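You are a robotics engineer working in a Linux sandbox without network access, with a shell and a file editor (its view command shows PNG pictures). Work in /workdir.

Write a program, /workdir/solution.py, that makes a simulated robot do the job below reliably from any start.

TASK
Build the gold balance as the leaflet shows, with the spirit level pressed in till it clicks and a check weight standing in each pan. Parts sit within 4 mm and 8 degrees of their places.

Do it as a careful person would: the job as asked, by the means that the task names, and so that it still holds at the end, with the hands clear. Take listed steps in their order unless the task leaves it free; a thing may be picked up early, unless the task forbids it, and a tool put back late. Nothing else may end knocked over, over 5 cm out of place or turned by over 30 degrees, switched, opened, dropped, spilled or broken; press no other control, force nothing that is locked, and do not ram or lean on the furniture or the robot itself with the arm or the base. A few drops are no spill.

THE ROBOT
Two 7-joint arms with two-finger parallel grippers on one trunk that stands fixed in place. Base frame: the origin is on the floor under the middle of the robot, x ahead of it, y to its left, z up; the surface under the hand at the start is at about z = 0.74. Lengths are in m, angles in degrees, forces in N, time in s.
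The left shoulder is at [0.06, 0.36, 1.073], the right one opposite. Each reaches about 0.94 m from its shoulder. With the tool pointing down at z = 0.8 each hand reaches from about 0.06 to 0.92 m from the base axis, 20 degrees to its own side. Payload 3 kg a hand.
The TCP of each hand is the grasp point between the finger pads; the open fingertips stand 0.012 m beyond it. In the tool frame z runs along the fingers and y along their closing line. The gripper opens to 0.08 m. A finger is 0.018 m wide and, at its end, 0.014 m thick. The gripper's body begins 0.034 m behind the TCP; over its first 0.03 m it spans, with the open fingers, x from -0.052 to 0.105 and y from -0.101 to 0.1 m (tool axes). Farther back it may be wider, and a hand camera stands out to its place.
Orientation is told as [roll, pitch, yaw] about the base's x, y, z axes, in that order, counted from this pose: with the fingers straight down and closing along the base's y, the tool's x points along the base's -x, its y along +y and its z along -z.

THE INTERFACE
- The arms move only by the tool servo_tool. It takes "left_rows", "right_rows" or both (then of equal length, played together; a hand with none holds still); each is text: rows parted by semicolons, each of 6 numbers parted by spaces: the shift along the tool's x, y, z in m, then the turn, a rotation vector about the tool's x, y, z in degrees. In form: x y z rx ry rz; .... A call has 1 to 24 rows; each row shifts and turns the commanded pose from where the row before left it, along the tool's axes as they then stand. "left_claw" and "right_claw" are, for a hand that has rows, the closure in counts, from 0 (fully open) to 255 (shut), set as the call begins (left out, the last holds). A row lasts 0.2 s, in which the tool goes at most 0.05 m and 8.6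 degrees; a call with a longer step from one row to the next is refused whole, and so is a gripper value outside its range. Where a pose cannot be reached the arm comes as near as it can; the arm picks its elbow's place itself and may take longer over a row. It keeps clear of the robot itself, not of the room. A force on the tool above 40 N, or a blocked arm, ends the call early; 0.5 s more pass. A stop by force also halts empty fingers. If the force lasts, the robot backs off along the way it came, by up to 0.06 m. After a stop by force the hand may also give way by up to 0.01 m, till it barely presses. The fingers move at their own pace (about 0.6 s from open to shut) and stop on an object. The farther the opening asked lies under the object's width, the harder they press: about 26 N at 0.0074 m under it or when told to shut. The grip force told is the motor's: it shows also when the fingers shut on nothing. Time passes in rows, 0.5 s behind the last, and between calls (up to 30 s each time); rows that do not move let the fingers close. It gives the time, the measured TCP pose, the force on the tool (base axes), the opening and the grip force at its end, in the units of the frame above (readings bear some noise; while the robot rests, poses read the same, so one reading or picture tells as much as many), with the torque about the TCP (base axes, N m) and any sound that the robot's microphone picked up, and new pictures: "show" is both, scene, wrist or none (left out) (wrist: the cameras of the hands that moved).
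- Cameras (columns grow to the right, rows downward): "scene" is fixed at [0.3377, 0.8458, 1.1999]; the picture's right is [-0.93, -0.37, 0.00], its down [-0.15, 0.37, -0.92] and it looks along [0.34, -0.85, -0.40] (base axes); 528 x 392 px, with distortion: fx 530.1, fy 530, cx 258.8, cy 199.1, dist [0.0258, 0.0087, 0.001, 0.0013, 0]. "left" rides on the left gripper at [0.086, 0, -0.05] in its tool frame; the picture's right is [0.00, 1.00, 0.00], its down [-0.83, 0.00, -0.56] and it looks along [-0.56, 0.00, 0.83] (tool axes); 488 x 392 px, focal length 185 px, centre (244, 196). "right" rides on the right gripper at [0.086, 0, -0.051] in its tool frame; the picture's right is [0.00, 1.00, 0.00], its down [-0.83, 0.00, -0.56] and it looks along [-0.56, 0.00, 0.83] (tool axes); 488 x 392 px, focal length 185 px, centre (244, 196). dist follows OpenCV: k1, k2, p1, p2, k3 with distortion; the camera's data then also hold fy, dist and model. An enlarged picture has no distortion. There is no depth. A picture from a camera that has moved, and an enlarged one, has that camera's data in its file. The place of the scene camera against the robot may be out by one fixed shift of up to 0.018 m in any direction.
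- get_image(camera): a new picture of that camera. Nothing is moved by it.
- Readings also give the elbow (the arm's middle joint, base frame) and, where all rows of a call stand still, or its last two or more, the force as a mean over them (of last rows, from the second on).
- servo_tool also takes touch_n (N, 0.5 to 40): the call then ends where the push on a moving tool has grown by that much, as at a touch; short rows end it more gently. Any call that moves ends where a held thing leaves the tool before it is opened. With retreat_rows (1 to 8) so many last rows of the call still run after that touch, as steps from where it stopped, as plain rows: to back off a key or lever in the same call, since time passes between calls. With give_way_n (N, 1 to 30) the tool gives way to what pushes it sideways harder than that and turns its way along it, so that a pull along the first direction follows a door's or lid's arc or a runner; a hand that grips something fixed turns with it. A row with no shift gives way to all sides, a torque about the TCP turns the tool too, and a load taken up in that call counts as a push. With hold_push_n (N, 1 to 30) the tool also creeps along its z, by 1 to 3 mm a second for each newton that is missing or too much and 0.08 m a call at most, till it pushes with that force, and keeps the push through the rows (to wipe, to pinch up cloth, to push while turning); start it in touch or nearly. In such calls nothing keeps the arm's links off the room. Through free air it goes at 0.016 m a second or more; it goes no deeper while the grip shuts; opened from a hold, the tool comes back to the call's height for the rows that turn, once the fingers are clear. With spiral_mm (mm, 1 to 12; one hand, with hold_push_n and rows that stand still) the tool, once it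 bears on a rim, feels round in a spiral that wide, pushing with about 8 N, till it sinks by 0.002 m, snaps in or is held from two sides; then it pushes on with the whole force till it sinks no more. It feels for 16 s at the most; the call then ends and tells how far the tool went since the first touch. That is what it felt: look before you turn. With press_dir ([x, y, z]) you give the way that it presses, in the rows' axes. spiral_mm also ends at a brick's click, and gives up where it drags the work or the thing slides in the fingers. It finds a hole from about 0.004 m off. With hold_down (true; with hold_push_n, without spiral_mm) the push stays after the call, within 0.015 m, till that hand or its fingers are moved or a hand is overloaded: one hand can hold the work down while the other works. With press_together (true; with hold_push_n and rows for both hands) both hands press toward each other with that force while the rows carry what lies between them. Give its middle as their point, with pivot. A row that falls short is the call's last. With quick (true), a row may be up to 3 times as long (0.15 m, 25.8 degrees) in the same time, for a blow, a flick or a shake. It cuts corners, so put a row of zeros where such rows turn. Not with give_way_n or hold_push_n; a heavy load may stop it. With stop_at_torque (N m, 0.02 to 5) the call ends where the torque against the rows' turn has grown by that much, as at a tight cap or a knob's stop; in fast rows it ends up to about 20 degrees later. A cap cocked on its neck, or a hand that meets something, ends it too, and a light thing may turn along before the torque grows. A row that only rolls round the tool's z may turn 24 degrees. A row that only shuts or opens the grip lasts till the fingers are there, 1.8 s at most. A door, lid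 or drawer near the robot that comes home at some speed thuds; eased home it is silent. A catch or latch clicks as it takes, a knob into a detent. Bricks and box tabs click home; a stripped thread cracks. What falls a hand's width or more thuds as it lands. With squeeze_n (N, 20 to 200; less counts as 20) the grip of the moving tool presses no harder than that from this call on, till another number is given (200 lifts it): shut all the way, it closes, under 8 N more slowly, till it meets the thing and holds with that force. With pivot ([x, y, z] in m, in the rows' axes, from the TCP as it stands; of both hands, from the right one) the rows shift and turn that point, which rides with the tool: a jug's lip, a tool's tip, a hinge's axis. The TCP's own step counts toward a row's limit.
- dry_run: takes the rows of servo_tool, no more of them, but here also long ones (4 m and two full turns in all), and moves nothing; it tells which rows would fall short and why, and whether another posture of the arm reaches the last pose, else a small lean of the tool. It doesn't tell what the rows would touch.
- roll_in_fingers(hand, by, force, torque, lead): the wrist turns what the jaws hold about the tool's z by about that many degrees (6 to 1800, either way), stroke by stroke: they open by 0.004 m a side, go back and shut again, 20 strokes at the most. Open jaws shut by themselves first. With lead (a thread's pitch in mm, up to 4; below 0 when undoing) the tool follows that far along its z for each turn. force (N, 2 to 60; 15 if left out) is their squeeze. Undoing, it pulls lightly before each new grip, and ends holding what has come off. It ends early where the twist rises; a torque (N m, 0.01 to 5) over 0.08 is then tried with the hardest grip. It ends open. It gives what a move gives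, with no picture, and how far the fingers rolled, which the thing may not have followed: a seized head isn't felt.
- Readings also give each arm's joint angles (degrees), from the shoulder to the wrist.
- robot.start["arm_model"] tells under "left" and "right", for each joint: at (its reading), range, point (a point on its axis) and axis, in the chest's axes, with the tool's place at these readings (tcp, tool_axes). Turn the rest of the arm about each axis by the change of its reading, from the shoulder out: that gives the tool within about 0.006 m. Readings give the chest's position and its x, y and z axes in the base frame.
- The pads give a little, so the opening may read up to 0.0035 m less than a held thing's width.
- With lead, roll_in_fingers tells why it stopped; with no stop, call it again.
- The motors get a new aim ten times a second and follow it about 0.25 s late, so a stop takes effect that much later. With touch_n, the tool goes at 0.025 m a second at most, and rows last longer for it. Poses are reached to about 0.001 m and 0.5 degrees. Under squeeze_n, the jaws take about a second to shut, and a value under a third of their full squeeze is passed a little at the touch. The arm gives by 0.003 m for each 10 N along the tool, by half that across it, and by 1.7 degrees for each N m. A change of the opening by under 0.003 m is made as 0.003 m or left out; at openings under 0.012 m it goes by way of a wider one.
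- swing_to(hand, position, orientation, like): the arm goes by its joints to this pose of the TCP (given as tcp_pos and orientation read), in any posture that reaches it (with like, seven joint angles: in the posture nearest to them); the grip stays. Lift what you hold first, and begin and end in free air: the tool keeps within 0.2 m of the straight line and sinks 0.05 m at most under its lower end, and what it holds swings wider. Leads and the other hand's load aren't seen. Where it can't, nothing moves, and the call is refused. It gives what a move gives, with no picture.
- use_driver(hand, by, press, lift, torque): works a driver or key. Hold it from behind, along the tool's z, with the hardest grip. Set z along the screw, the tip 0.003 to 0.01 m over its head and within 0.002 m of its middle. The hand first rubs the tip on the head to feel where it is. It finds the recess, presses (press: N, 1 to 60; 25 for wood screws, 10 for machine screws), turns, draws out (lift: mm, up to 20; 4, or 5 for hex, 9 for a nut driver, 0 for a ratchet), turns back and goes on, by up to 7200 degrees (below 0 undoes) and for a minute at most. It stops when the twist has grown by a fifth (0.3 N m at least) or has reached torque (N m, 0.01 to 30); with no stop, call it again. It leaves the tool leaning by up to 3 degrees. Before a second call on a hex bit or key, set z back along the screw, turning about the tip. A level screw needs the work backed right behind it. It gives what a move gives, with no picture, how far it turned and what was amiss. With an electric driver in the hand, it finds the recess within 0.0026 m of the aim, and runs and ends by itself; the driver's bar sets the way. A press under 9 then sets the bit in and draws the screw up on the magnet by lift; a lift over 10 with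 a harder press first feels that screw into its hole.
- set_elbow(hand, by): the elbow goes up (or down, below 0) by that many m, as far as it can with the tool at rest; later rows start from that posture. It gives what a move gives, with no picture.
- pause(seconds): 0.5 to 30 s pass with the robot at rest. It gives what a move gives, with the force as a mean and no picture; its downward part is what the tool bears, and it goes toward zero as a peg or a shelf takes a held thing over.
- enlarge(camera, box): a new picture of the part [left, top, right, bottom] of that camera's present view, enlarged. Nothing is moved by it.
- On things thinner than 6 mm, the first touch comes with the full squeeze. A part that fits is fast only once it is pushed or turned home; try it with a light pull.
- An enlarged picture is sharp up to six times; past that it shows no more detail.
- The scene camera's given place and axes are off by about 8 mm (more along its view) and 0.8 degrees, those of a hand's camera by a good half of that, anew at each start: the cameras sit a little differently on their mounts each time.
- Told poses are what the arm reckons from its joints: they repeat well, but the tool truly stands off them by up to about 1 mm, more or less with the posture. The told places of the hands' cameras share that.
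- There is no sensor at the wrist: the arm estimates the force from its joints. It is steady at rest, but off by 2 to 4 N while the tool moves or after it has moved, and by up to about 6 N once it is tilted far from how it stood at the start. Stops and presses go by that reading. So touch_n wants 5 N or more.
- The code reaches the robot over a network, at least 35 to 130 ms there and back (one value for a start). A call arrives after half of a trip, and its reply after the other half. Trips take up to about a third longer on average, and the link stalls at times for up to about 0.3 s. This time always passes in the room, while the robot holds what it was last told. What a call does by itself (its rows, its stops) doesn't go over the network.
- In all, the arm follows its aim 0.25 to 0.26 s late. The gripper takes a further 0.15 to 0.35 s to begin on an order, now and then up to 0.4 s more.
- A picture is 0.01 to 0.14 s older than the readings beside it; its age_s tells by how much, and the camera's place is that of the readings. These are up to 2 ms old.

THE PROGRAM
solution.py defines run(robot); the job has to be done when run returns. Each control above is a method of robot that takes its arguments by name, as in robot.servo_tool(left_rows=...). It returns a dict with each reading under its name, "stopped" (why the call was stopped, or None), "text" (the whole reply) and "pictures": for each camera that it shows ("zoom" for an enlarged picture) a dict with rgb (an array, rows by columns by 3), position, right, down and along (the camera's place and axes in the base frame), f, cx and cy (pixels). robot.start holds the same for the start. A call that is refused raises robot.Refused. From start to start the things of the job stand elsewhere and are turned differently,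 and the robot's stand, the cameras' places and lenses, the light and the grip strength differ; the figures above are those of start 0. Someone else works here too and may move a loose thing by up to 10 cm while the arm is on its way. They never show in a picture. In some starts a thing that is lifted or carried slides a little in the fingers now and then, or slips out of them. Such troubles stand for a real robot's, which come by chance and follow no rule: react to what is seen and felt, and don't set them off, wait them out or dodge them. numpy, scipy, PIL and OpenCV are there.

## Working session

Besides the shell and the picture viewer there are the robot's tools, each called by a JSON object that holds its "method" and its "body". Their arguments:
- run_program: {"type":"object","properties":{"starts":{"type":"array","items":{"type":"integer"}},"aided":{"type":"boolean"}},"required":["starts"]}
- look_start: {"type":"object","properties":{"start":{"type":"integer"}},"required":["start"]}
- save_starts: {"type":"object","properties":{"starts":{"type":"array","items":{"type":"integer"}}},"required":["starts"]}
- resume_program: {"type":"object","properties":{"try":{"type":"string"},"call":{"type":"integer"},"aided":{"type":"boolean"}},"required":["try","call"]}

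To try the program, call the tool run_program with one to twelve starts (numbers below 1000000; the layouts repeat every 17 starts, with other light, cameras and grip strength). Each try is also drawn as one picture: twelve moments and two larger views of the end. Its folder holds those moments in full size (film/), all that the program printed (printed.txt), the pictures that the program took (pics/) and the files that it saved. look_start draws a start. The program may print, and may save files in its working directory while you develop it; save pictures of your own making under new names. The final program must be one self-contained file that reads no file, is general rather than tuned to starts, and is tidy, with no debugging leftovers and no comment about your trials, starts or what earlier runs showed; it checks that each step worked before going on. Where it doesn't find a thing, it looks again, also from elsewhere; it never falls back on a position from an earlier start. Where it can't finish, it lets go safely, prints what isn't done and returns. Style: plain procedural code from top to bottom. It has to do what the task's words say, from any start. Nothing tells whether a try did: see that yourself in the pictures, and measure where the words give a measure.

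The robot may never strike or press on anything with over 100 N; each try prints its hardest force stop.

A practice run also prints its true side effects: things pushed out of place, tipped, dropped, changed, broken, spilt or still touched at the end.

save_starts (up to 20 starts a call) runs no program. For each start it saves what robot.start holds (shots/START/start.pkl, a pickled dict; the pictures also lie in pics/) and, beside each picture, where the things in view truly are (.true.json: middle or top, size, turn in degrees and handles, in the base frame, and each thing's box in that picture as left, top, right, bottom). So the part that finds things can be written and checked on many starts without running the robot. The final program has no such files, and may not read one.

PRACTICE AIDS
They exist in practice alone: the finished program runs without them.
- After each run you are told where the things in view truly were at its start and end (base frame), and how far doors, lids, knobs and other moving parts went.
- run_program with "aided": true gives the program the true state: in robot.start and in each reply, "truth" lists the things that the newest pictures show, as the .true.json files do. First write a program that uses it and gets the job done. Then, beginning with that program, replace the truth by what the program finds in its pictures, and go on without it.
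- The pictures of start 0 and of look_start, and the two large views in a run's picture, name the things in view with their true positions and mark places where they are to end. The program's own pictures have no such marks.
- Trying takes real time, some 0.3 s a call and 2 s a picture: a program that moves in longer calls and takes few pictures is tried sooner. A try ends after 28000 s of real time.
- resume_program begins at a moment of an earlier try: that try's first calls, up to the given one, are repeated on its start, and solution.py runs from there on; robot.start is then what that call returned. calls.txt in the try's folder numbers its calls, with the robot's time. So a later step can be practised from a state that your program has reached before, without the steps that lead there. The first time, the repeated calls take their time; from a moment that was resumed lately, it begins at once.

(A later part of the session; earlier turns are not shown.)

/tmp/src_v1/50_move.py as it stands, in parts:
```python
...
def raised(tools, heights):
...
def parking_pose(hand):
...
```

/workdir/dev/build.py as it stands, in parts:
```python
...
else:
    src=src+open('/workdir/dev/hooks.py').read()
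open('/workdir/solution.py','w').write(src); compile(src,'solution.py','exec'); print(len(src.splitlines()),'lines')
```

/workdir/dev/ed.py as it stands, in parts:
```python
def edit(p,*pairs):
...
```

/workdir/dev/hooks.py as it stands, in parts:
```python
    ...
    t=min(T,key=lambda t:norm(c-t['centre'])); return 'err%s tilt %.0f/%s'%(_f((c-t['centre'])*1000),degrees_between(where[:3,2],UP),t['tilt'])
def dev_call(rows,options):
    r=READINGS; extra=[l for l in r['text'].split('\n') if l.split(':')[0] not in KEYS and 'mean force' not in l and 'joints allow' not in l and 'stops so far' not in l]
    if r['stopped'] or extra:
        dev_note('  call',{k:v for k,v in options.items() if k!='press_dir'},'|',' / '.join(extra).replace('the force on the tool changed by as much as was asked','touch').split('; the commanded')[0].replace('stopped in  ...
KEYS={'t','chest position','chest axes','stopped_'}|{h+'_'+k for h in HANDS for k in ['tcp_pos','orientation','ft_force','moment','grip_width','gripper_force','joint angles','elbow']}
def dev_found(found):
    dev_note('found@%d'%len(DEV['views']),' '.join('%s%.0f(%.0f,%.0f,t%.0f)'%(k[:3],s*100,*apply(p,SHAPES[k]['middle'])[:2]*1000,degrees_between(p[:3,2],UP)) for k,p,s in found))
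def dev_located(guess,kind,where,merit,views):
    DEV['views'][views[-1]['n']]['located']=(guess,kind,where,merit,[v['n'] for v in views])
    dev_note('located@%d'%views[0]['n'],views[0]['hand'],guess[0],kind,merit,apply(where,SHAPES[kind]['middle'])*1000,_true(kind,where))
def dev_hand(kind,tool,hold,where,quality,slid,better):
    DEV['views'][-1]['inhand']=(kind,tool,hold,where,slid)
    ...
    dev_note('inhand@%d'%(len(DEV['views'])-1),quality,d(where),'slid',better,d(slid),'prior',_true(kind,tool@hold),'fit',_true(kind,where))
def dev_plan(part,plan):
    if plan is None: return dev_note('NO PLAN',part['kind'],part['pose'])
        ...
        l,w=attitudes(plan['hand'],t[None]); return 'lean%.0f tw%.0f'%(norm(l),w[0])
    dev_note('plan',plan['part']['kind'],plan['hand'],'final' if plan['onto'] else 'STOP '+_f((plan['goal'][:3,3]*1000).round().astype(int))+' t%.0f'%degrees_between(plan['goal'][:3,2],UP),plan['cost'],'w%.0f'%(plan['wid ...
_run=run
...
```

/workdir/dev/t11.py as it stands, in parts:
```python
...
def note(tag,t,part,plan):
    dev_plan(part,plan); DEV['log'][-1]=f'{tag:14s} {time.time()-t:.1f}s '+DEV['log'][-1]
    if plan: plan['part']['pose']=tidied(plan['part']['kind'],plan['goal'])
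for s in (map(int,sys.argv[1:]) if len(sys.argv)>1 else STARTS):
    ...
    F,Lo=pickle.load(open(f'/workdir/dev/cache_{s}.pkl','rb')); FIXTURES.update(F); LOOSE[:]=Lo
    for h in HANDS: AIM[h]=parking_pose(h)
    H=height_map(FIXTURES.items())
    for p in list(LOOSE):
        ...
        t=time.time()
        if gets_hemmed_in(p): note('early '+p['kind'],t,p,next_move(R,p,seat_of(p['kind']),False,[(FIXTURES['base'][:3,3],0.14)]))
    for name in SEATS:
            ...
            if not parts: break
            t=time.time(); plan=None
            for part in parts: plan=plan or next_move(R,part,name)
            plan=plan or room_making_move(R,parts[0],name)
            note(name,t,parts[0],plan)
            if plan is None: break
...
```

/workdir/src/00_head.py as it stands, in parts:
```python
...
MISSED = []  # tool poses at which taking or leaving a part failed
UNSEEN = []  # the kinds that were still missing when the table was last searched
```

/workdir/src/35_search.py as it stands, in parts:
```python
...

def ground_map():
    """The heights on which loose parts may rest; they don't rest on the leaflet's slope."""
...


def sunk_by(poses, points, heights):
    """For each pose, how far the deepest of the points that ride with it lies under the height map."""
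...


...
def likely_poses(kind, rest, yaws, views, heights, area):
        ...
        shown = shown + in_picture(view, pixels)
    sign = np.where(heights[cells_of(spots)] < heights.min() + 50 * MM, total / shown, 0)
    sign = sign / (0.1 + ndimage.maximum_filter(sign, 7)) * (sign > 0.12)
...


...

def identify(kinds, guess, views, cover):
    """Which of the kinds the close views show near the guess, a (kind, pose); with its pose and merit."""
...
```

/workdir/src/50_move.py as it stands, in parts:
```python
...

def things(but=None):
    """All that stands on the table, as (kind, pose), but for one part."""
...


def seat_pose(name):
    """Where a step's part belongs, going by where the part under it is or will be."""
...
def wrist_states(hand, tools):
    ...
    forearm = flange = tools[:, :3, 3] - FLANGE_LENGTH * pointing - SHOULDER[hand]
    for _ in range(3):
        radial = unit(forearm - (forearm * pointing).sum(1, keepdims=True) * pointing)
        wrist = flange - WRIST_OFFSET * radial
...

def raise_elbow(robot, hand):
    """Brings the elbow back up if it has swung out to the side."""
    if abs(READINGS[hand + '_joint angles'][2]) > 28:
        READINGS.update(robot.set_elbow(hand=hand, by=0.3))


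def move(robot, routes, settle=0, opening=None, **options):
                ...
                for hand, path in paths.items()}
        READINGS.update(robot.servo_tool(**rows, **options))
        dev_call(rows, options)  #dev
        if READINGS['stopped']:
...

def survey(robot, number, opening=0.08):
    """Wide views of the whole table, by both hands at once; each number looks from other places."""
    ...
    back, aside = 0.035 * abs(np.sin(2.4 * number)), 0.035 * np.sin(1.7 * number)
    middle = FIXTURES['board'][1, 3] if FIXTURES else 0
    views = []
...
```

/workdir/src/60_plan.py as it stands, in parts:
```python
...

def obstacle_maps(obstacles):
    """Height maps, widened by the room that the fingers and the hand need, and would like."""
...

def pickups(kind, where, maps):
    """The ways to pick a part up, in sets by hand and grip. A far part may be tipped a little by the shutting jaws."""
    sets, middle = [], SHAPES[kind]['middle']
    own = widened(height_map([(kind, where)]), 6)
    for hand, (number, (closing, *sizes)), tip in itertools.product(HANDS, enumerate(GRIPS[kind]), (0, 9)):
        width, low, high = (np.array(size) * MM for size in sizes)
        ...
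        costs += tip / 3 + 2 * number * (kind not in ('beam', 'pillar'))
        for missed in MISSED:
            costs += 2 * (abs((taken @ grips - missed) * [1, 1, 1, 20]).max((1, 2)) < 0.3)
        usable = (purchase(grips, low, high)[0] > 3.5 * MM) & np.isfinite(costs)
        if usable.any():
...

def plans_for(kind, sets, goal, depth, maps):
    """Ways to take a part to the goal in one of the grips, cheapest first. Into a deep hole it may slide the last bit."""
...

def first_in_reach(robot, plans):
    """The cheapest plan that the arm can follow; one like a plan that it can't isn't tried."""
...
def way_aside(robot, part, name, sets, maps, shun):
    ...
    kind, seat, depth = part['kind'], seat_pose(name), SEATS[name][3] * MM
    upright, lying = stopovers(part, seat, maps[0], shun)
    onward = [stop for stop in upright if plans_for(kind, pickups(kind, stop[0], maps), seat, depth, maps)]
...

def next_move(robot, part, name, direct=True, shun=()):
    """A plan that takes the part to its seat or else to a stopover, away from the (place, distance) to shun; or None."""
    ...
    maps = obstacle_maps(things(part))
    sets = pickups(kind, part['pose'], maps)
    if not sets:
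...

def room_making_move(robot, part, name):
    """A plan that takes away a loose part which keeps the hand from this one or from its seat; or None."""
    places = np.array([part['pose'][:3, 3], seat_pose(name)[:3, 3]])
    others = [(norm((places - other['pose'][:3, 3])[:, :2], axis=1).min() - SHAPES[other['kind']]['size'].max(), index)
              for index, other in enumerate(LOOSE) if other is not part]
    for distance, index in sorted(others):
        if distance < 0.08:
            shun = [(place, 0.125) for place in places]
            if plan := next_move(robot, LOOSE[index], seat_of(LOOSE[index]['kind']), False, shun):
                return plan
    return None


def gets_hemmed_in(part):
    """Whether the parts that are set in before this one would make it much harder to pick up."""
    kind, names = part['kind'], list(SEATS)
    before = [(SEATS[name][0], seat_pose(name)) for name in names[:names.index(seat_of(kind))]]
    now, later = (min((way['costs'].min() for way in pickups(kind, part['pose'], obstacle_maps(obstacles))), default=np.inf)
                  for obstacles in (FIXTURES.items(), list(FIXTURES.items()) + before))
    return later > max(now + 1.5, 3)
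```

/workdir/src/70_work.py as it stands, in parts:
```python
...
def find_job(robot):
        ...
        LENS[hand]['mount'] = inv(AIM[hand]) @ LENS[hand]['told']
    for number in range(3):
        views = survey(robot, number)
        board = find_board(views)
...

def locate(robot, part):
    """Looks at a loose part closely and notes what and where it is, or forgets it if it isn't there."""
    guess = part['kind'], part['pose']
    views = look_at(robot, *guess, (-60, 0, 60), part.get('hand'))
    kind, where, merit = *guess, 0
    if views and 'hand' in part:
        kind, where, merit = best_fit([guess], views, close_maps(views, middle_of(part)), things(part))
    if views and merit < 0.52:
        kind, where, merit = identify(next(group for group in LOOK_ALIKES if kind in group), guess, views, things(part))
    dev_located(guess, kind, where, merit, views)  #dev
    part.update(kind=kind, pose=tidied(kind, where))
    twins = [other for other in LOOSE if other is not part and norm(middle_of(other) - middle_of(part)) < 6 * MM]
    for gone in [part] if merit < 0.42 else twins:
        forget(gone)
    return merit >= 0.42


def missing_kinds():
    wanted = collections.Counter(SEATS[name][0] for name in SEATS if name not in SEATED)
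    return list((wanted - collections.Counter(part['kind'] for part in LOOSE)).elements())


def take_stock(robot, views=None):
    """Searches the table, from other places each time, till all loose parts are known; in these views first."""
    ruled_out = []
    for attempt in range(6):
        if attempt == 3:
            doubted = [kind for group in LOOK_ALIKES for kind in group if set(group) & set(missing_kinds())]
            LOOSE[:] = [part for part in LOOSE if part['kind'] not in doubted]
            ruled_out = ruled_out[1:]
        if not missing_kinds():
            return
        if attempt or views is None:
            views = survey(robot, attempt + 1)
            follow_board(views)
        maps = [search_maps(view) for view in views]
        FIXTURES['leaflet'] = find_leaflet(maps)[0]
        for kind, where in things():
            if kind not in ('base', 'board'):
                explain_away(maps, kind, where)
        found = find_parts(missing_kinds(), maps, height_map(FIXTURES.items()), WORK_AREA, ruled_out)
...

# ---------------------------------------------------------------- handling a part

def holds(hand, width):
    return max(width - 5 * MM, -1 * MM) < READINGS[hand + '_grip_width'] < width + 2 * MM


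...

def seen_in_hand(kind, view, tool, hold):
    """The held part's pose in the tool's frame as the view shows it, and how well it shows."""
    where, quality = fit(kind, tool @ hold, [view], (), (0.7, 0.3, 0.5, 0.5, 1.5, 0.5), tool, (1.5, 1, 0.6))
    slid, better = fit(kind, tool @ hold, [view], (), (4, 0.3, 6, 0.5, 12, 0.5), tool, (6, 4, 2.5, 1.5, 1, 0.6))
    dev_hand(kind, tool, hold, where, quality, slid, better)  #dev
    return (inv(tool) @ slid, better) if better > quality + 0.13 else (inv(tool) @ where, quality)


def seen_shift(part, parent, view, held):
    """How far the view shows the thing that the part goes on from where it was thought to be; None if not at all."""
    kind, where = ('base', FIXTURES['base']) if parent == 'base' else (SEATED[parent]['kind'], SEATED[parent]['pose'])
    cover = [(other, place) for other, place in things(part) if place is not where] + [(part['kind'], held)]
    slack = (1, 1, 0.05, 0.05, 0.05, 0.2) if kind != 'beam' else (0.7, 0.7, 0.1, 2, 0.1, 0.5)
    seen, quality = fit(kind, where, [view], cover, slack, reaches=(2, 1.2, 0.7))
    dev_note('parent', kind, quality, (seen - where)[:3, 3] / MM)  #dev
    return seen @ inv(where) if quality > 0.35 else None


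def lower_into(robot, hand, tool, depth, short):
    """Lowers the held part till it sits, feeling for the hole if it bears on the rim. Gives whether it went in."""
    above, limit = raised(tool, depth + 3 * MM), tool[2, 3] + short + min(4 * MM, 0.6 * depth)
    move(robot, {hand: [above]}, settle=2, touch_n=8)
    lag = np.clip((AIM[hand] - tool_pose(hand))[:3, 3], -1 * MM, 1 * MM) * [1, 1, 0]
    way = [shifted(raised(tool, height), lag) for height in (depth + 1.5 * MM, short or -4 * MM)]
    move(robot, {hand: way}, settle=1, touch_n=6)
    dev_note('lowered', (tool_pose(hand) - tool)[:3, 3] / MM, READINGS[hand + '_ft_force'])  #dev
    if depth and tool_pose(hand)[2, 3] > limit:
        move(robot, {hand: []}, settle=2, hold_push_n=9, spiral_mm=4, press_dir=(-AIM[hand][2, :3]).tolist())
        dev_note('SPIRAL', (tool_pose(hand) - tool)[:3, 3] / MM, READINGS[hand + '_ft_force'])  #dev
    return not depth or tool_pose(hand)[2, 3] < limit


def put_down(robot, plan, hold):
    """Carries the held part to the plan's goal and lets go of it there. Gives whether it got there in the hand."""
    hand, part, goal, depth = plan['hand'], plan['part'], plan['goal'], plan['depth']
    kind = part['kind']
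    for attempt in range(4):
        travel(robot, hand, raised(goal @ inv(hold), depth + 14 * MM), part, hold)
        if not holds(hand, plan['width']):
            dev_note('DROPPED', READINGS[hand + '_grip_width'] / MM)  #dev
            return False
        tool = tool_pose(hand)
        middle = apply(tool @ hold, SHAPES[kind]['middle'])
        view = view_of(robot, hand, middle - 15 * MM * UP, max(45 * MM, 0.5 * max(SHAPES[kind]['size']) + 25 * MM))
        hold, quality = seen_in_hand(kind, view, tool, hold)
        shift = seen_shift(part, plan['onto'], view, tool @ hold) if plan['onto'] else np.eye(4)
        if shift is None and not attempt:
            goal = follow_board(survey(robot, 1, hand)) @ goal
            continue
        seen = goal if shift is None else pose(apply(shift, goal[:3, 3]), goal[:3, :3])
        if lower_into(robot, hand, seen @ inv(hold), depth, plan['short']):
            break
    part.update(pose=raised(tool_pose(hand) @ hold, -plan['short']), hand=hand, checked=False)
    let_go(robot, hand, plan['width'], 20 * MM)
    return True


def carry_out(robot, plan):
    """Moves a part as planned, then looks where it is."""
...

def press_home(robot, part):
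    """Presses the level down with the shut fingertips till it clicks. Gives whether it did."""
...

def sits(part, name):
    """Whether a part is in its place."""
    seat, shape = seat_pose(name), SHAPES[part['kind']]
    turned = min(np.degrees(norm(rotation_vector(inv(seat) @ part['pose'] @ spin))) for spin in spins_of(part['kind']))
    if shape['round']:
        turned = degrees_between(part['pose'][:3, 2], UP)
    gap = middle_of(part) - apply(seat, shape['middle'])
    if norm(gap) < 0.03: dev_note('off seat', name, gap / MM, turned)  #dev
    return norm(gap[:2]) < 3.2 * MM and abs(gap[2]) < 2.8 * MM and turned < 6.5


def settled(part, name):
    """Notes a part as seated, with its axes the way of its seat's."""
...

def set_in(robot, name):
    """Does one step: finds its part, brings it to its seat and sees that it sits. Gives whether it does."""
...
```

```bash
cd /workdir; cat > /tmp/e60.py <<'EOF'
exec(open('/workdir/dev/ed.py').read())
edit('src/50_move.py',
(('def things(but=None):','def seat_pose'),'''def things(*but):
    """All that stands on the table, as (kind, pose), but for some parts."""
    parts = [part for part in LOOSE + list(SEATED.values()) if not any(part is other for other in but)]
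    return list(FIXTURES.items()) + [(part['kind'], part['pose']) for part in parts]


'''),
('''        READINGS.update(robot.set_elbow(hand=hand, by=0.3))
''','''        call(robot, robot.set_elbow, hand=hand, by=0.3)
        dev_note('ELBOW', hand, READINGS[hand + '_joint angles'])  #dev
'''),
('''def raise_elbow(robot, hand):''','''def call(robot, control, **arguments):
    """Works a control and keeps its readings; a refusal counts as a stop."""
    try:
        READINGS.update(control(**arguments))
    except robot.Refused as refusal:
        READINGS.update(stopped=str(refusal), text=str(refusal))


def raise_elbow(robot, hand):'''),
("        READINGS.update(robot.servo_tool(**rows, **options))\n","        call(robot, robot.servo_tool, **rows, **options)\n"),
(('def survey(robot, number, opening=0.08):','    middle = FIXTURES'),'''def survey(robot, opening=0.08):
    """Wide views of the whole table, by both hands at once; each time from other places."""
    for hand in HANDS:
        park(robot, hand)
    number = next(SURVEY_NUMBERS)
    back, aside = 0.035 * abs(np.sin(2.4 * number)), 0.035 * np.sin(1.7 * number)
'''))
edit('src/00_head.py',("UNSEEN = []","SURVEY_NUMBERS = itertools.count()\nUNSEEN = []"))
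edit('src/35_search.py',
(('def ground_map():','def sunk_by'),'''def ground_map(also=()):
    """The heights on which loose parts may rest, also on some other things; they don't rest on the leaflet's slope."""
    leaflet = height_map([('leaflet', FIXTURES['leaflet'])]) > table_height() + 8 * MM
    return height_map([*FIXTURES.items(), *also]) + np.float32(0.3) * leaflet


'''),
("heights[cells_of(spots)] < heights.min() + 50 * MM","heights[cells_of(spots)] < heights.min() + 0.2"),
(('def identify(kinds, guess, views, cover):',None),'''def identify(kinds, guesses, views, cover):
    """Which of the kinds the close views show near the first guess, a (kind, pose); with its pose and merit."""
    middle = apply(guesses[0][1], SHAPES[guesses[0][0]]['middle'])
    maps, parts = close_maps(views, middle), [thing for thing in cover if thing[0] not in FIXTURES]
    for kind, where in parts:
        explain_away(maps, kind, where)
    heights = ground_map(parts if middle[2] > FIXTURES['base'][2, 3] + 60 * MM else ())
    guesses = guesses + [(guesses[0][0], squared_up(*guesses[0]))]
    for kind in kinds:
        poses, scores = search(kind, maps, heights, (middle[:2, None] + [-22 * MM, 22 * MM]).ravel())
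        guesses += [(kind, where) for where in poses[:2]] + [(kind, squared_up(kind, where)) for where in poses[:1]]
    return best_fit(guesses, views, maps, cover)


'''))
edit('src/60_plan.py',
(('def obstacle_maps(obstacles):','def pickups'),'''def obstacle_maps(obstacles, tight=False):
    """Height maps: bare, with the room that the fingers and the hand need, and with the room that they would like."""
    heights = height_map(obstacles)
    rooms = dict(fingers=(1, 0.7), hand=(2, 0.5)) if tight else dict(fingers=(2, 1.5), hand=(6, 3))
    rooms |= {'bare': (0, 0), 'easy fingers': (6, 1), 'easy hand': (18, 12)}
    return {name: widened(heights, beside) + above * MM for name, (beside, above) in rooms.items()}


def own_map(kind, where):
    """The room that the hand needs round the part that it holds."""
    return widened(height_map([(kind, where)], under=0), 6) + 3 * MM


def lift_needed(tools, width, maps, own):
    """How far tools must rise for the hand to clear the maps and the part's own, with the fingers shut or open."""
    fingers = sunk_by(tools, np.r_[finger_skin(width), finger_skin(opening_for(width))], maps['fingers'])
    return np.maximum(fingers, sunk_by(tools, SHAPES['hand']['skin'], np.maximum(maps['hand'], own)))


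def crowding(tools, width, maps):
    """What it costs to come near other things, or near a pose that has failed."""
    costs = ramp(sunk_by(tools, finger_skin(opening_for(width)), maps['easy fingers']), 0, 6 * MM)
    costs += ramp(sunk_by(tools, SHAPES['hand']['skin'], maps['easy hand']), 0, 22 * MM)
    for missed in MISSED:
        costs += 2 * (abs((tools - missed) * [1, 1, 1, 20]).max((1, 2)) < 0.3)
    return costs


'''),
("    own = widened(height_map([(kind, where)]), 6)\n","    own = own_map(kind, where)\n"),
('''        for missed in MISSED:
            costs += 2 * (abs((taken @ grips - missed) * [1, 1, 1, 20]).max((1, 2)) < 0.3)
''',''),
(('def plans_for(kind, sets, goal, depth, maps):','def first_in_reach'),'''def tilts_for(kind, grips, most):
    """For each grip, a tilt of the standing part on the rim of its foot that lets the tool lean less."""
    pointing = grips[:, :3, 2]
    angles = np.clip(np.degrees(np.arccos(np.clip(-pointing[:, 2:], -1, 1))) - 30, 0, most)
    rims = unit(pointing * [1, 1, 0]) * 0.45 * SHAPES[kind]['size'][0]
    turns = Rotation.from_rotvec(unit(np.cross(UP, rims)) * angles, degrees=True)
    tilts = np.tile(np.eye(4), (len(grips), 1, 1))
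    tilts[:, :3, :3], tilts[:, :3, 3] = turns.as_matrix(), rims - turns.apply(rims)
    return tilts


def plans_for(kind, sets, goal, depth, maps):
    """Ways to take a part to the goal in one of the grips, cheapest first.

    Into a deep hole it may slide the last bit, and on a level spot a squat one may be let go tilted."""
    plans, goals, own = [], goal @ spins_of(kind), own_map(kind, goal)
    most_tilt = SELF_RIGHTING.get(kind, 0) if not depth and goal[2, 2] > 0.99 else 0
    for way in sets:
        hand, width = way['hand'], way['width']
        grips = np.repeat(way['grips'], len(goals), 0)
        tilts = np.repeat(tilts_for(kind, way['grips'], most_tilt), len(goals), 0)
        ends = np.tile(goals, (len(way['grips']), 1, 1)) @ tilts
        costs = np.repeat(way['costs'], len(goals)) + 1.5 * strain(hand, ends @ grips) + 5 * (1 - tilts[:, 2, 2])
        best = np.argsort(costs)[:min(3000, np.isfinite(costs).sum())]
        if not len(best):
            continue
        grips, tilts, ends, costs = grips[best], tilts[best], ends[best], costs[best]
        lifts = lift_needed(ends @ grips, width, maps, own)
        shorts = np.clip(lifts - 3 * MM, 0, 6 * MM) * (depth > 25 * MM)
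        grips = drawn_back(grips, ends, lifts - shorts)
        held, inset = purchase(grips, *way['area'])
        costs += 3 * ramp(held, 12 * MM, 3 * MM) ** 2 + 3 * ramp(inset, 5 * MM, 0) ** 2 + shorts / (6 * MM)
        best = np.flatnonzero(held > 3.5 * MM)[:600]
        if not len(best):
            continue
        grips, tilts, ends, costs, shorts = grips[best], tilts[best], ends[best], costs[best], shorts[best]
        clear = lift_needed(way['taken'] @ grips, width, maps, way['own']) < 0.5 * MM
        clear &= fouling(kind, grips, width) < 0.3 * MM
        costs += crowding(raised(ends @ grips, shorts), width, maps)
        costs += norm(grips[:, :3, 3] - SHAPES[kind]['middle'], axis=1) / 0.04
        plans += [dict(hand=hand, width=width, pick=way['taken'] @ grips[i], grip=grips[i], goal=ends[i], depth=depth,
                       short=shorts[i], tilt=tilts[i], cost=costs[i]) for i in np.flatnonzero(clear)]
    return sorted(plans, key=lambda plan: plan['cost'])


'''),
("stopovers(part, seat, maps[0], shun)","stopovers(part, seat, maps['bare'], shun)"),
(('def next_move(robot, part, name, direct=True, shun=()):','    sets = pickups(kind, part'),'''def next_move(robot, part, name, direct=True, shun=(), without=(), tight=False):
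    """A plan that takes the part to its seat or else to a stopover, away from the (place, distance) to shun; or None.

    It may be asked what would be without some other parts."""
    kind, parent, _, depth = SEATS[name]
    maps = obstacle_maps(things(part, *without), tight)
'''),
(('def room_making_move','def gets_hemmed_in'),'''def room_making_move(robot, part, name):
    """A plan that takes away a loose part which keeps the hand from this one or from its seat; or None."""
    places = np.array([part['pose'][:3, 3], seat_pose(name)[:3, 3]])
    gaps = [norm((places - other['pose'][:3, 3])[:, :2], axis=1).min() - max(SHAPES[other['kind']]['size'])
            for other in LOOSE]
    near = [LOOSE[index] for index in np.argsort(gaps) if gaps[index] < 0.08 and LOOSE[index] is not part]
    for count, other in enumerate(near, 1):
        if next_move(robot, part, name, without=near[:count]):
            return next_move(robot, other, seat_of(other['kind']), False, [(place, 0.125) for place in places])
    return None


def plan_for_step(robot, parts, name, direct=True, shun=()):
    """The next move toward a step: of one of its parts, of something in the way, or with little room; or None."""
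    for tight in (False, True):
        for part in parts:
            if plan := next_move(robot, part, name, direct, shun, tight=tight):
                return plan
        if plan := not tight and room_making_move(robot, parts[0], name):
            return plan
    return None


'''))
edit('src/70_work.py',
('''    for number in range(3):
        views = survey(robot, number)''','''    for _ in range(3):
        views = survey(robot)'''),
(('def locate(robot, part):','# ---------------------------------------------------------------- handling a part'),'''def locate(robot, part):
    """Looks at a loose part closely and notes what and where it is, or forgets it if it isn't there."""
    kind, where, merit = part['kind'], part['pose'], 0
    seats = [seat_pose(name) for name in SEATS if SEATS[name][0] == kind and name not in SEATED]
    guesses = [(kind, where)] + [(kind, seat) for seat in seats if norm((seat - where)[:2, 3]) < 15 * MM]
    views = look_at(robot, kind, where, (-60, 0, 60), part.get('hand'))
    if views and 'hand' in part:
        kind, where, merit = best_fit(guesses, views, close_maps(views, middle_of(part)), things(part))
    if views and merit < 0.52:
        kind, where, merit = identify(next(group for group in LOOK_ALIKES if kind in group), guesses, views, things(part))
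    dev_located(guesses[0], kind, where, merit, views)  #dev
    part.update(kind=kind, pose=tidied(kind, where))
    there = merit >= 0.42 and ground_map()[cells_of(middle_of(part))] < middle_of(part)[2] + 0.1
    twins = [other for other in LOOSE if other is not part and norm(middle_of(other) - middle_of(part)) < 6 * MM]
    for gone in twins if there else [part]:
        forget(gone)
    return there


def missing_kinds():
    wanted = collections.Counter(SEATS[name][0] for name in SEATS if name not in SEATED)
    return sorted((wanted - collections.Counter(part['kind'] for part in LOOSE)).elements())


def spot_missing(views, ruled_out, on_balance):
    """The missing parts that wide views seem to show: on the table, or also on what is built."""
    maps = [search_maps(view) for view in views]
    FIXTURES['leaflet'] = find_leaflet(maps)[0]
    for kind, where in things():
        if kind not in ('base', 'board'):
            explain_away(maps, kind, where)
    heights = ground_map([(part['kind'], part['pose']) for part in SEATED.values() if on_balance])
    found = find_parts(missing_kinds(), maps, heights, WORK_AREA, ruled_out)
    dev_found(found)  #dev
    return [dict(kind=kind, pose=where) for kind, where, _ in found]


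def take_stock(robot, attempts, views=None):
    """Searches the table, from other places each time, till all loose parts are known; in these views first."""
    ruled_out = []
    for attempt in range(attempts):
        if not missing_kinds():
            break
        if attempt == 3:
            doubted = [kind for group in LOOK_ALIKES for kind in group if set(group) & set(missing_kinds())]
            LOOSE[:] = [part for part in LOOSE if part['kind'] not in doubted]
            ruled_out = ruled_out[1:]
        if attempt or views is None:
            views = survey(robot)
            follow_board(views)
        parts = spot_missing(views, ruled_out, on_balance=attempt == 2)
        LOOSE.extend(parts)
        for part in sorted(parts, key=lambda part: middle_of(part)[1]):
            place = middle_of(part)
            if not locate(robot, part):
                ruled_out.append(place)
    UNSEEN[:] = missing_kinds()


'''),
("    return max(width - 5 * MM, -1 * MM) < READINGS[hand + '_grip_width'] < width + 2 * MM\n",
 "    lost = 'left the tool' in (READINGS['stopped'] or '')\n    return not lost and max(width - 5 * MM, 0.8 * MM) < READINGS[hand + '_grip_width'] < width + 2 * MM\n"),
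(('def seen_in_hand','def seen_shift'),'''def seen_in_hand(kind, view, tool, hold):
    """The held part's pose in the tool's frame, as the view shows it: as gripped, sagged, or slid any way."""
    pads = tool @ pose((0, 0, 5 * MM)) @ turn('y', np.degrees(np.arctan2(-tool[2, 0], -tool[2, 2])))
    reaches, fits = (6, 4, 2.5, 1.5, 1, 0.6), []
    for slack, first, doubt in [((0.7, 0.3, 0.5, 0.5, 1.5, 0.5), 3, 0), ((0.7, 0.3, 4, 0.5, 10, 0.5), 0, 0.04),
                                ((4, 0.3, 6, 0.5, 12, 0.5), 0, 0.12)]:
        where, quality = fit(kind, tool @ hold, [view], (), slack, reaches[first:], pads)
        fits.append((quality - doubt, where))
    dev_hand(kind, tool, hold, fits)  #dev
    return inv(tool) @ max(fits, key=lambda entry: entry[0])[1]


'''),
("quality > 0.35 else None","quality > 0.28 else None"),
(('def lower_into','def press_home'),'''def lower_into(robot, hand, tool, depth, short):
    """Lowers the held part till it sits, feeling for the hole if it bears on the rim. Gives whether it got down."""
    limit = tool[2, 3] + short + min(4 * MM, 0.6 * depth or 4 * MM)
    if move(robot, {hand: [raised(tool, depth + 3 * MM)]}, settle=2, touch_n=8) and READINGS[hand + '_grip_width'] < MM:
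        return False
    lag = np.clip((AIM[hand] - tool_pose(hand))[:3, 3], -1 * MM, 1 * MM) * [1, 1, 0]
    way = [shifted(raised(tool, height), lag) for height in (depth + 1.5 * MM, short or -4 * MM)]
    move(robot, {hand: way}, settle=1, touch_n=6)
    dev_note('lowered', (tool_pose(hand) - tool)[:3, 3] / MM, READINGS[hand + '_ft_force'])  #dev
    if depth and tool_pose(hand)[2, 3] > limit and READINGS[hand + '_grip_width'] > MM:
        move(robot, {hand: []}, settle=2, hold_push_n=9, spiral_mm=4, press_dir=(-AIM[hand][2, :3]).tolist())
        dev_note('SPIRAL', (tool_pose(hand) - tool)[:3, 3] / MM, READINGS[hand + '_ft_force'])  #dev
    return tool_pose(hand)[2, 3] < limit


def way_back(plan):
    """A plan that takes the held part back to where it was."""
    kind, where = plan['part']['kind'], plan['part']['pose']
    homes = [(place, HOLDERS[kind][1]) for place in in_holders(kind)]
    homes += [(seat_pose(name), SEATS[name][3]) for name in SEATS if SEATS[name][0] == kind]
    depth = next((depth for place, depth in homes if norm((place - where)[:3, 3]) < 8 * MM), 0)
    return plan | dict(goal=where, depth=depth * MM, short=0, tilt=np.eye(4), onto=None)


def put_down(robot, plan, hold):
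    """Carries the held part to the plan's goal, or back if it won't go there, and lets go of it."""
    hand, part, width, back = plan['hand'], plan['part'], plan['width'], way_back(plan)
    kind = part['kind']
    for attempt in range(5):
        arrived = travel(robot, hand, raised(plan['goal'] @ inv(hold), plan['depth'] + 14 * MM), part, hold)
        if not holds(hand, width):
            break
        if arrived or plan is back:
            tool, goal = tool_pose(hand), plan['goal']
            middle = apply(tool @ hold, SHAPES[kind]['middle'])
            view = view_of(robot, hand, middle - 15 * MM * UP, max(45 * MM, max(SHAPES[kind]['size']) / 2 + 25 * MM))
            hold = seen_in_hand(kind, view, tool, hold)
            shift = seen_shift(part, plan['onto'], view, tool @ hold) if plan['onto'] else np.eye(4)
            if shift is None and not attempt:
                shift = follow_board(survey(robot, opening=None))
                plan, back = (way | dict(goal=shift @ way['goal']) for way in (plan, back))
                continue
            seen = goal if shift is None else pose(apply(shift, goal[:3, 3]), goal[:3, :3])
            if lower_into(robot, hand, seen @ inv(hold), plan['depth'], plan['short']) or not holds(hand, width):
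                break
        if plan is not back and attempt >= (2 if arrived else 1):
            dev_note('TAKING BACK')  #dev
            MISSED.append(plan['goal'] @ inv(hold))
            plan = back
    where = tool_pose(hand) @ hold
    if holds(hand, width):
        where = raised(where @ inv(plan['tilt']), -plan['short'])
    else:
        dev_note('DROPPED', READINGS[hand + '_grip_width'] / MM, where)  #dev
        where = set_down(kind, where[None], height_map(things(part)))[0]
    part.update(pose=where, hand=hand, checked=False)
    let_go(robot, hand, width, 20 * MM)


def carry_out(robot, plan):
    """Moves a part as planned, then looks where it is."""
    dev_plan(plan['part'], plan)  #dev
    hold = pick_up(robot, plan)
    if hold is not None:
        put_down(robot, plan, hold)
    locate(robot, plan['part'])


'''),
(('def sits(part, name):','def settled'),'''def sits(part, name):
    """Whether a part is in its place."""
    seat, mouth = seat_pose(name), SEATS[name][3] * MM * UP
    turned = min(np.degrees(norm(rotation_vector(inv(seat) @ part['pose'] @ spin))) for spin in spins_of(part['kind']))
    if SHAPES[part['kind']]['round']:
        turned = degrees_between(part['pose'][:3, 2], UP)
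    gap = apply(part['pose'], mouth) - apply(seat, mouth)
    if norm(gap) < 0.03: dev_note('off seat', name, gap / MM, turned)  #dev
    return norm(gap[:2]) < 3 * MM and abs(gap[2]) < 2.8 * MM and turned < 6.5


'''),
(('def set_in(robot, name):',None),'''def loose_parts(robot, name):
    """The loose parts that would do for a step, nearest to its seat first. Parts that have gone are searched for."""
    kind = SEATS[name][0]
    if not any(part['kind'] == kind for part in LOOSE):
        take_stock(robot, 5)
    elif missing_kinds() != UNSEEN:
        take_stock(robot, 3)
    parts = [part for part in LOOSE if part['kind'] == kind]
    return sorted(parts, key=lambda part: norm(middle_of(part) - seat_pose(name)[:3, 3]))


def set_in(robot, name):
    """Does one step: finds its part, brings it to its seat and sees that it sits. Gives whether it does."""
    clicked, tries, stuck = SEATS[name][0] != 'level', 0, 0
    for _ in range(14):
        parts = loose_parts(robot, name)
        if not parts or stuck == 3:
            break
        if sits(parts[0], name):
            if clicked:
                settled(parts[0], name)
                return True
            clicked = press_home(robot, parts[0])
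            locate(robot, parts[0])
            continue
        plan = plan_for_step(robot, parts, name, direct=tries != 3)
        tries = (tries + 1) % 4 if tries == 3 or plan and plan['onto'] else tries
        if plan:
            carry_out(robot, plan)
        else:
            dev_plan(parts[0], None)  #dev
            stuck += 1
            locate(robot, parts[0])
    return False


def gather_early(robot):
    """Fetches those parts to the front that the growing balance would hem in."""
    for part in list(LOOSE):
        for _ in range(3):
            if not any(other is part for other in LOOSE) or not gets_hemmed_in(part):
                break
            if plan := plan_for_step(robot, [part], seat_of(part['kind']), False, [(FIXTURES['base'][:3, 3], 0.13)]):
                carry_out(robot, plan)


def run(robot):
    READINGS.update(robot.start)
    views = find_job(robot)
    if views:
        take_stock(robot, 4, views)
        gather_early(robot)
        for name in SEATS:
            dev_note('STEP', name, READINGS['t'])  #dev
            if not set_in(robot, name):
                break
    for hand in HANDS:
        park(robot, hand)
    undone = [name for name in SEATS if name not in SEATED]
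    print('Not set in: ' + ', '.join(undone) + '.' if undone else 'The balance is built.')
'''))
edit('dev/hooks.py',
(('def dev_hand(','def dev_plan'),'''def dev_hand(kind,tool,hold,fits):
    best=max(fits,key=lambda e:e[0])[1]
    DEV['views'][-1]['inhand']=(kind,tool,hold,best,fits[2][1])
    m=SHAPES[kind]['middle']
    def d(w): return _f(np.r_[(apply(inv(tool)@w,m)-apply(hold,m))*1000,np.degrees(rotation_vector(inv(tool)@w@inv(hold)))[1]])
    dev_note('inhand@%d'%(len(DEV['views'])-1),[q for q,_ in fits],d(best),'prior',_true(kind,tool@hold),'fit',_true(kind,best))
'''),
('''def dev_call(rows,options):
''','''def dev_call(rows,options):
    for h in HANDS:
        if h+'_rows' in rows:
            j=READINGS[h+'_joint angles']; e=READINGS[h+'_elbow']
            if abs(j[2])>40 or abs(j[4])>100 or abs(j[6])>160 or abs(e[1])>0.5: dev_note('  posture',h,np.round(j).astype(int),'elbow',e)
    if READINGS['t']>3600 or time.time()-DEV['t0']>3600: raise TimeoutError('dev limit')
    if len(DEV['log'])!=DEV.get('written'): open('log.txt','w').write('\\n'.join(DEV['log'])); DEV['written']=len(DEV['log'])
'''),
("+' t%.0f'%degrees_between(plan['goal'][:3,2],UP)","+' t%.0f'%degrees_between(plan['goal'][:3,2],UP)"))
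edit('dev/t11.py',
("    for h in HANDS: AIM[h]=parking_pose(h)\n","    for h in HANDS: AIM[h]=pose((0.53, SHOULDER[h][1], table_height() + 0.36)) @ DOWN; READINGS[h+'_joint angles']=[0]*7\n"),
("tidied(plan['part']['kind'],plan['goal'])","tidied(plan['part']['kind'],plan['goal']@inv(plan['tilt']))"),
("next_move(R,p,seat_of(p['kind']),False,[(FIXTURES['base'][:3,3],0.14)])","plan_for_step(R,[p],seat_of(p['kind']),False,[(FIXTURES['base'][:3,3],0.13)])"),
('''            t=time.time(); plan=None
            for part in parts: plan=plan or next_move(R,part,name)
            plan=plan or room_making_move(R,parts[0],name)
''','''            t=time.time(); plan=plan_for_step(R,parts,name)
'''))
EOF
python /tmp/e60.py && python dev/build.py && (timeout 500 python dev/t11.py 1 7 > /tmp/a.txt 2>&1 & timeout 500 python dev/t11.py 16 14 > /tmp/b.txt 2>&1; wait; cat /tmp/a.txt /tmp/b.txt)
```

```text
1855 lines
== start 1 105
spirit level   12.8s plan level left STOP [663 110 757] t90 6.4 w15 grip [-10 0 7] lean9 tw83 -> lean0 tw22 
spirit level   11.3s plan level left STOP [604 28 753] t30 5.2 w16 grip [-9 0 10] lean30 tw112 -> lean30 tw77 
spirit level   1.2s plan level left final 1.36 w16 grip [0 0 17] lean0 tw9 -> lean0 tw4 
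right post     30.1s plan post left STOP [633 -6 758] t90 1.01 w18 grip [-5 0 32] lean0 tw86 -> lean0 tw120 
right post     1.5s plan post left final 8.8 w18 grip [-8 0 61] lean40 tw118 -> lean50 tw54 
pointer        0.9s plan pointer left final 6.0 w12 grip [0 1 24] lean25 tw75 -> lean25 tw26 
left carrier   4.7s plan carrier right STOP [618 -43 752] t80 2.03 w18 grip [-6 0 38] lean4 tw-76 -> lean15 tw58 
left carrier   1.1s plan carrier right final 7.7 w18 grip [-6 0 45] lean40 tw57 -> lean40 tw-33 short6
== start 7 73
early carrier  6.3s plan carrier right STOP [518 92 752] t80 15.2 w10 grip [-17 -3 39] lean24 tw155 -> lean12 tw-48 
right collar   9.7s plan collar left STOP [552 98 757] t90 4.5 w15 grip [-12 0 4] lean20 tw89 -> lean20 tw-17 
right collar   9.0s plan collar left STOP [532 12 753] t35 6.1 w15 grip [-10 0 8] lean25 tw-17 -> lean30 tw14 
right collar   2.3s plan collar right final 1.90 w15 grip [0 0 14] lean0 tw7 -> lean0 tw-5 
pointer        1.7s plan pointer right final 6.1 w12 grip [1 1 24] lean25 tw-4 -> lean25 tw-31 
left carrier   1.3s plan carrier left final 10.1 w18 grip [-6 0 45] lean50 tw116 -> lean30 tw91 short5
== start 16 80
spirit level   17.3s plan post left STOP [603 152 749] t0 0.64 w18 grip [0 0 53] lean0 tw-13 -> lean0 tw-2 
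spirit level   0.7s plan level left final 2.36 w16 grip [0 0 18] lean5 tw2 -> lean5 tw1 
left carrier   4.0s plan carrier right STOP [618 -53 752] t80 7.8 w10 grip [-17 1 39] lean11 tw-9 -> lean11 tw-32 
left carrier   1.2s plan carrier right final 9.4 w18 grip [-6 0 45] lean35 tw58 -> lean45 tw-36 short6
right carrier  7.3s plan carrier right STOP [618 -83 752] t80 11.8 w10 grip [-17 4 39] lean24 tw-33 -> lean10 tw-29 
right carrier  1.5s plan carrier right final 7.9 w18 grip [-6 0 45] lean30 tw60 -> lean50 tw66 short6
== start 14 98
early weight   13.3s plan weight right STOP [568 -88 749] t0 0.90 w18 grip [0 0 25] lean5 tw10 -> lean5 tw39 
spirit level   0.7s plan level left final 11.0 w16 grip [0 -2 23] lean45 tw80 -> lean45 tw103 
pillar         11.4s plan pillar left STOP [568 -13 749] t0 4.9 w36 grip [6 -2 71] lean25 tw141 -> lean25 tw-54 
pillar         1.0s plan pillar right final 0.53 w18 grip [1 0 53] lean0 tw-34 -> lean0 tw-22 
right post     29.0s plan post left STOP [583 51 758] t90 1.98 w18 grip [-7 0 31] lean10 tw14 -> lean10 tw-57 
right post     0.8s plan post left final 10.8 w18 grip [-10 0 48] lean35 tw-56 -> lean55 tw39 
pointer        1.4s plan pointer left final 6.1 w12 grip [0 1 24] lean25 tw85 -> lean25 tw34 
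left carrier   1.1s plan carrier right final 13.7 w18 grip [-4 0 44] lean10 tw141 -> lean55 tw-74 short5
```

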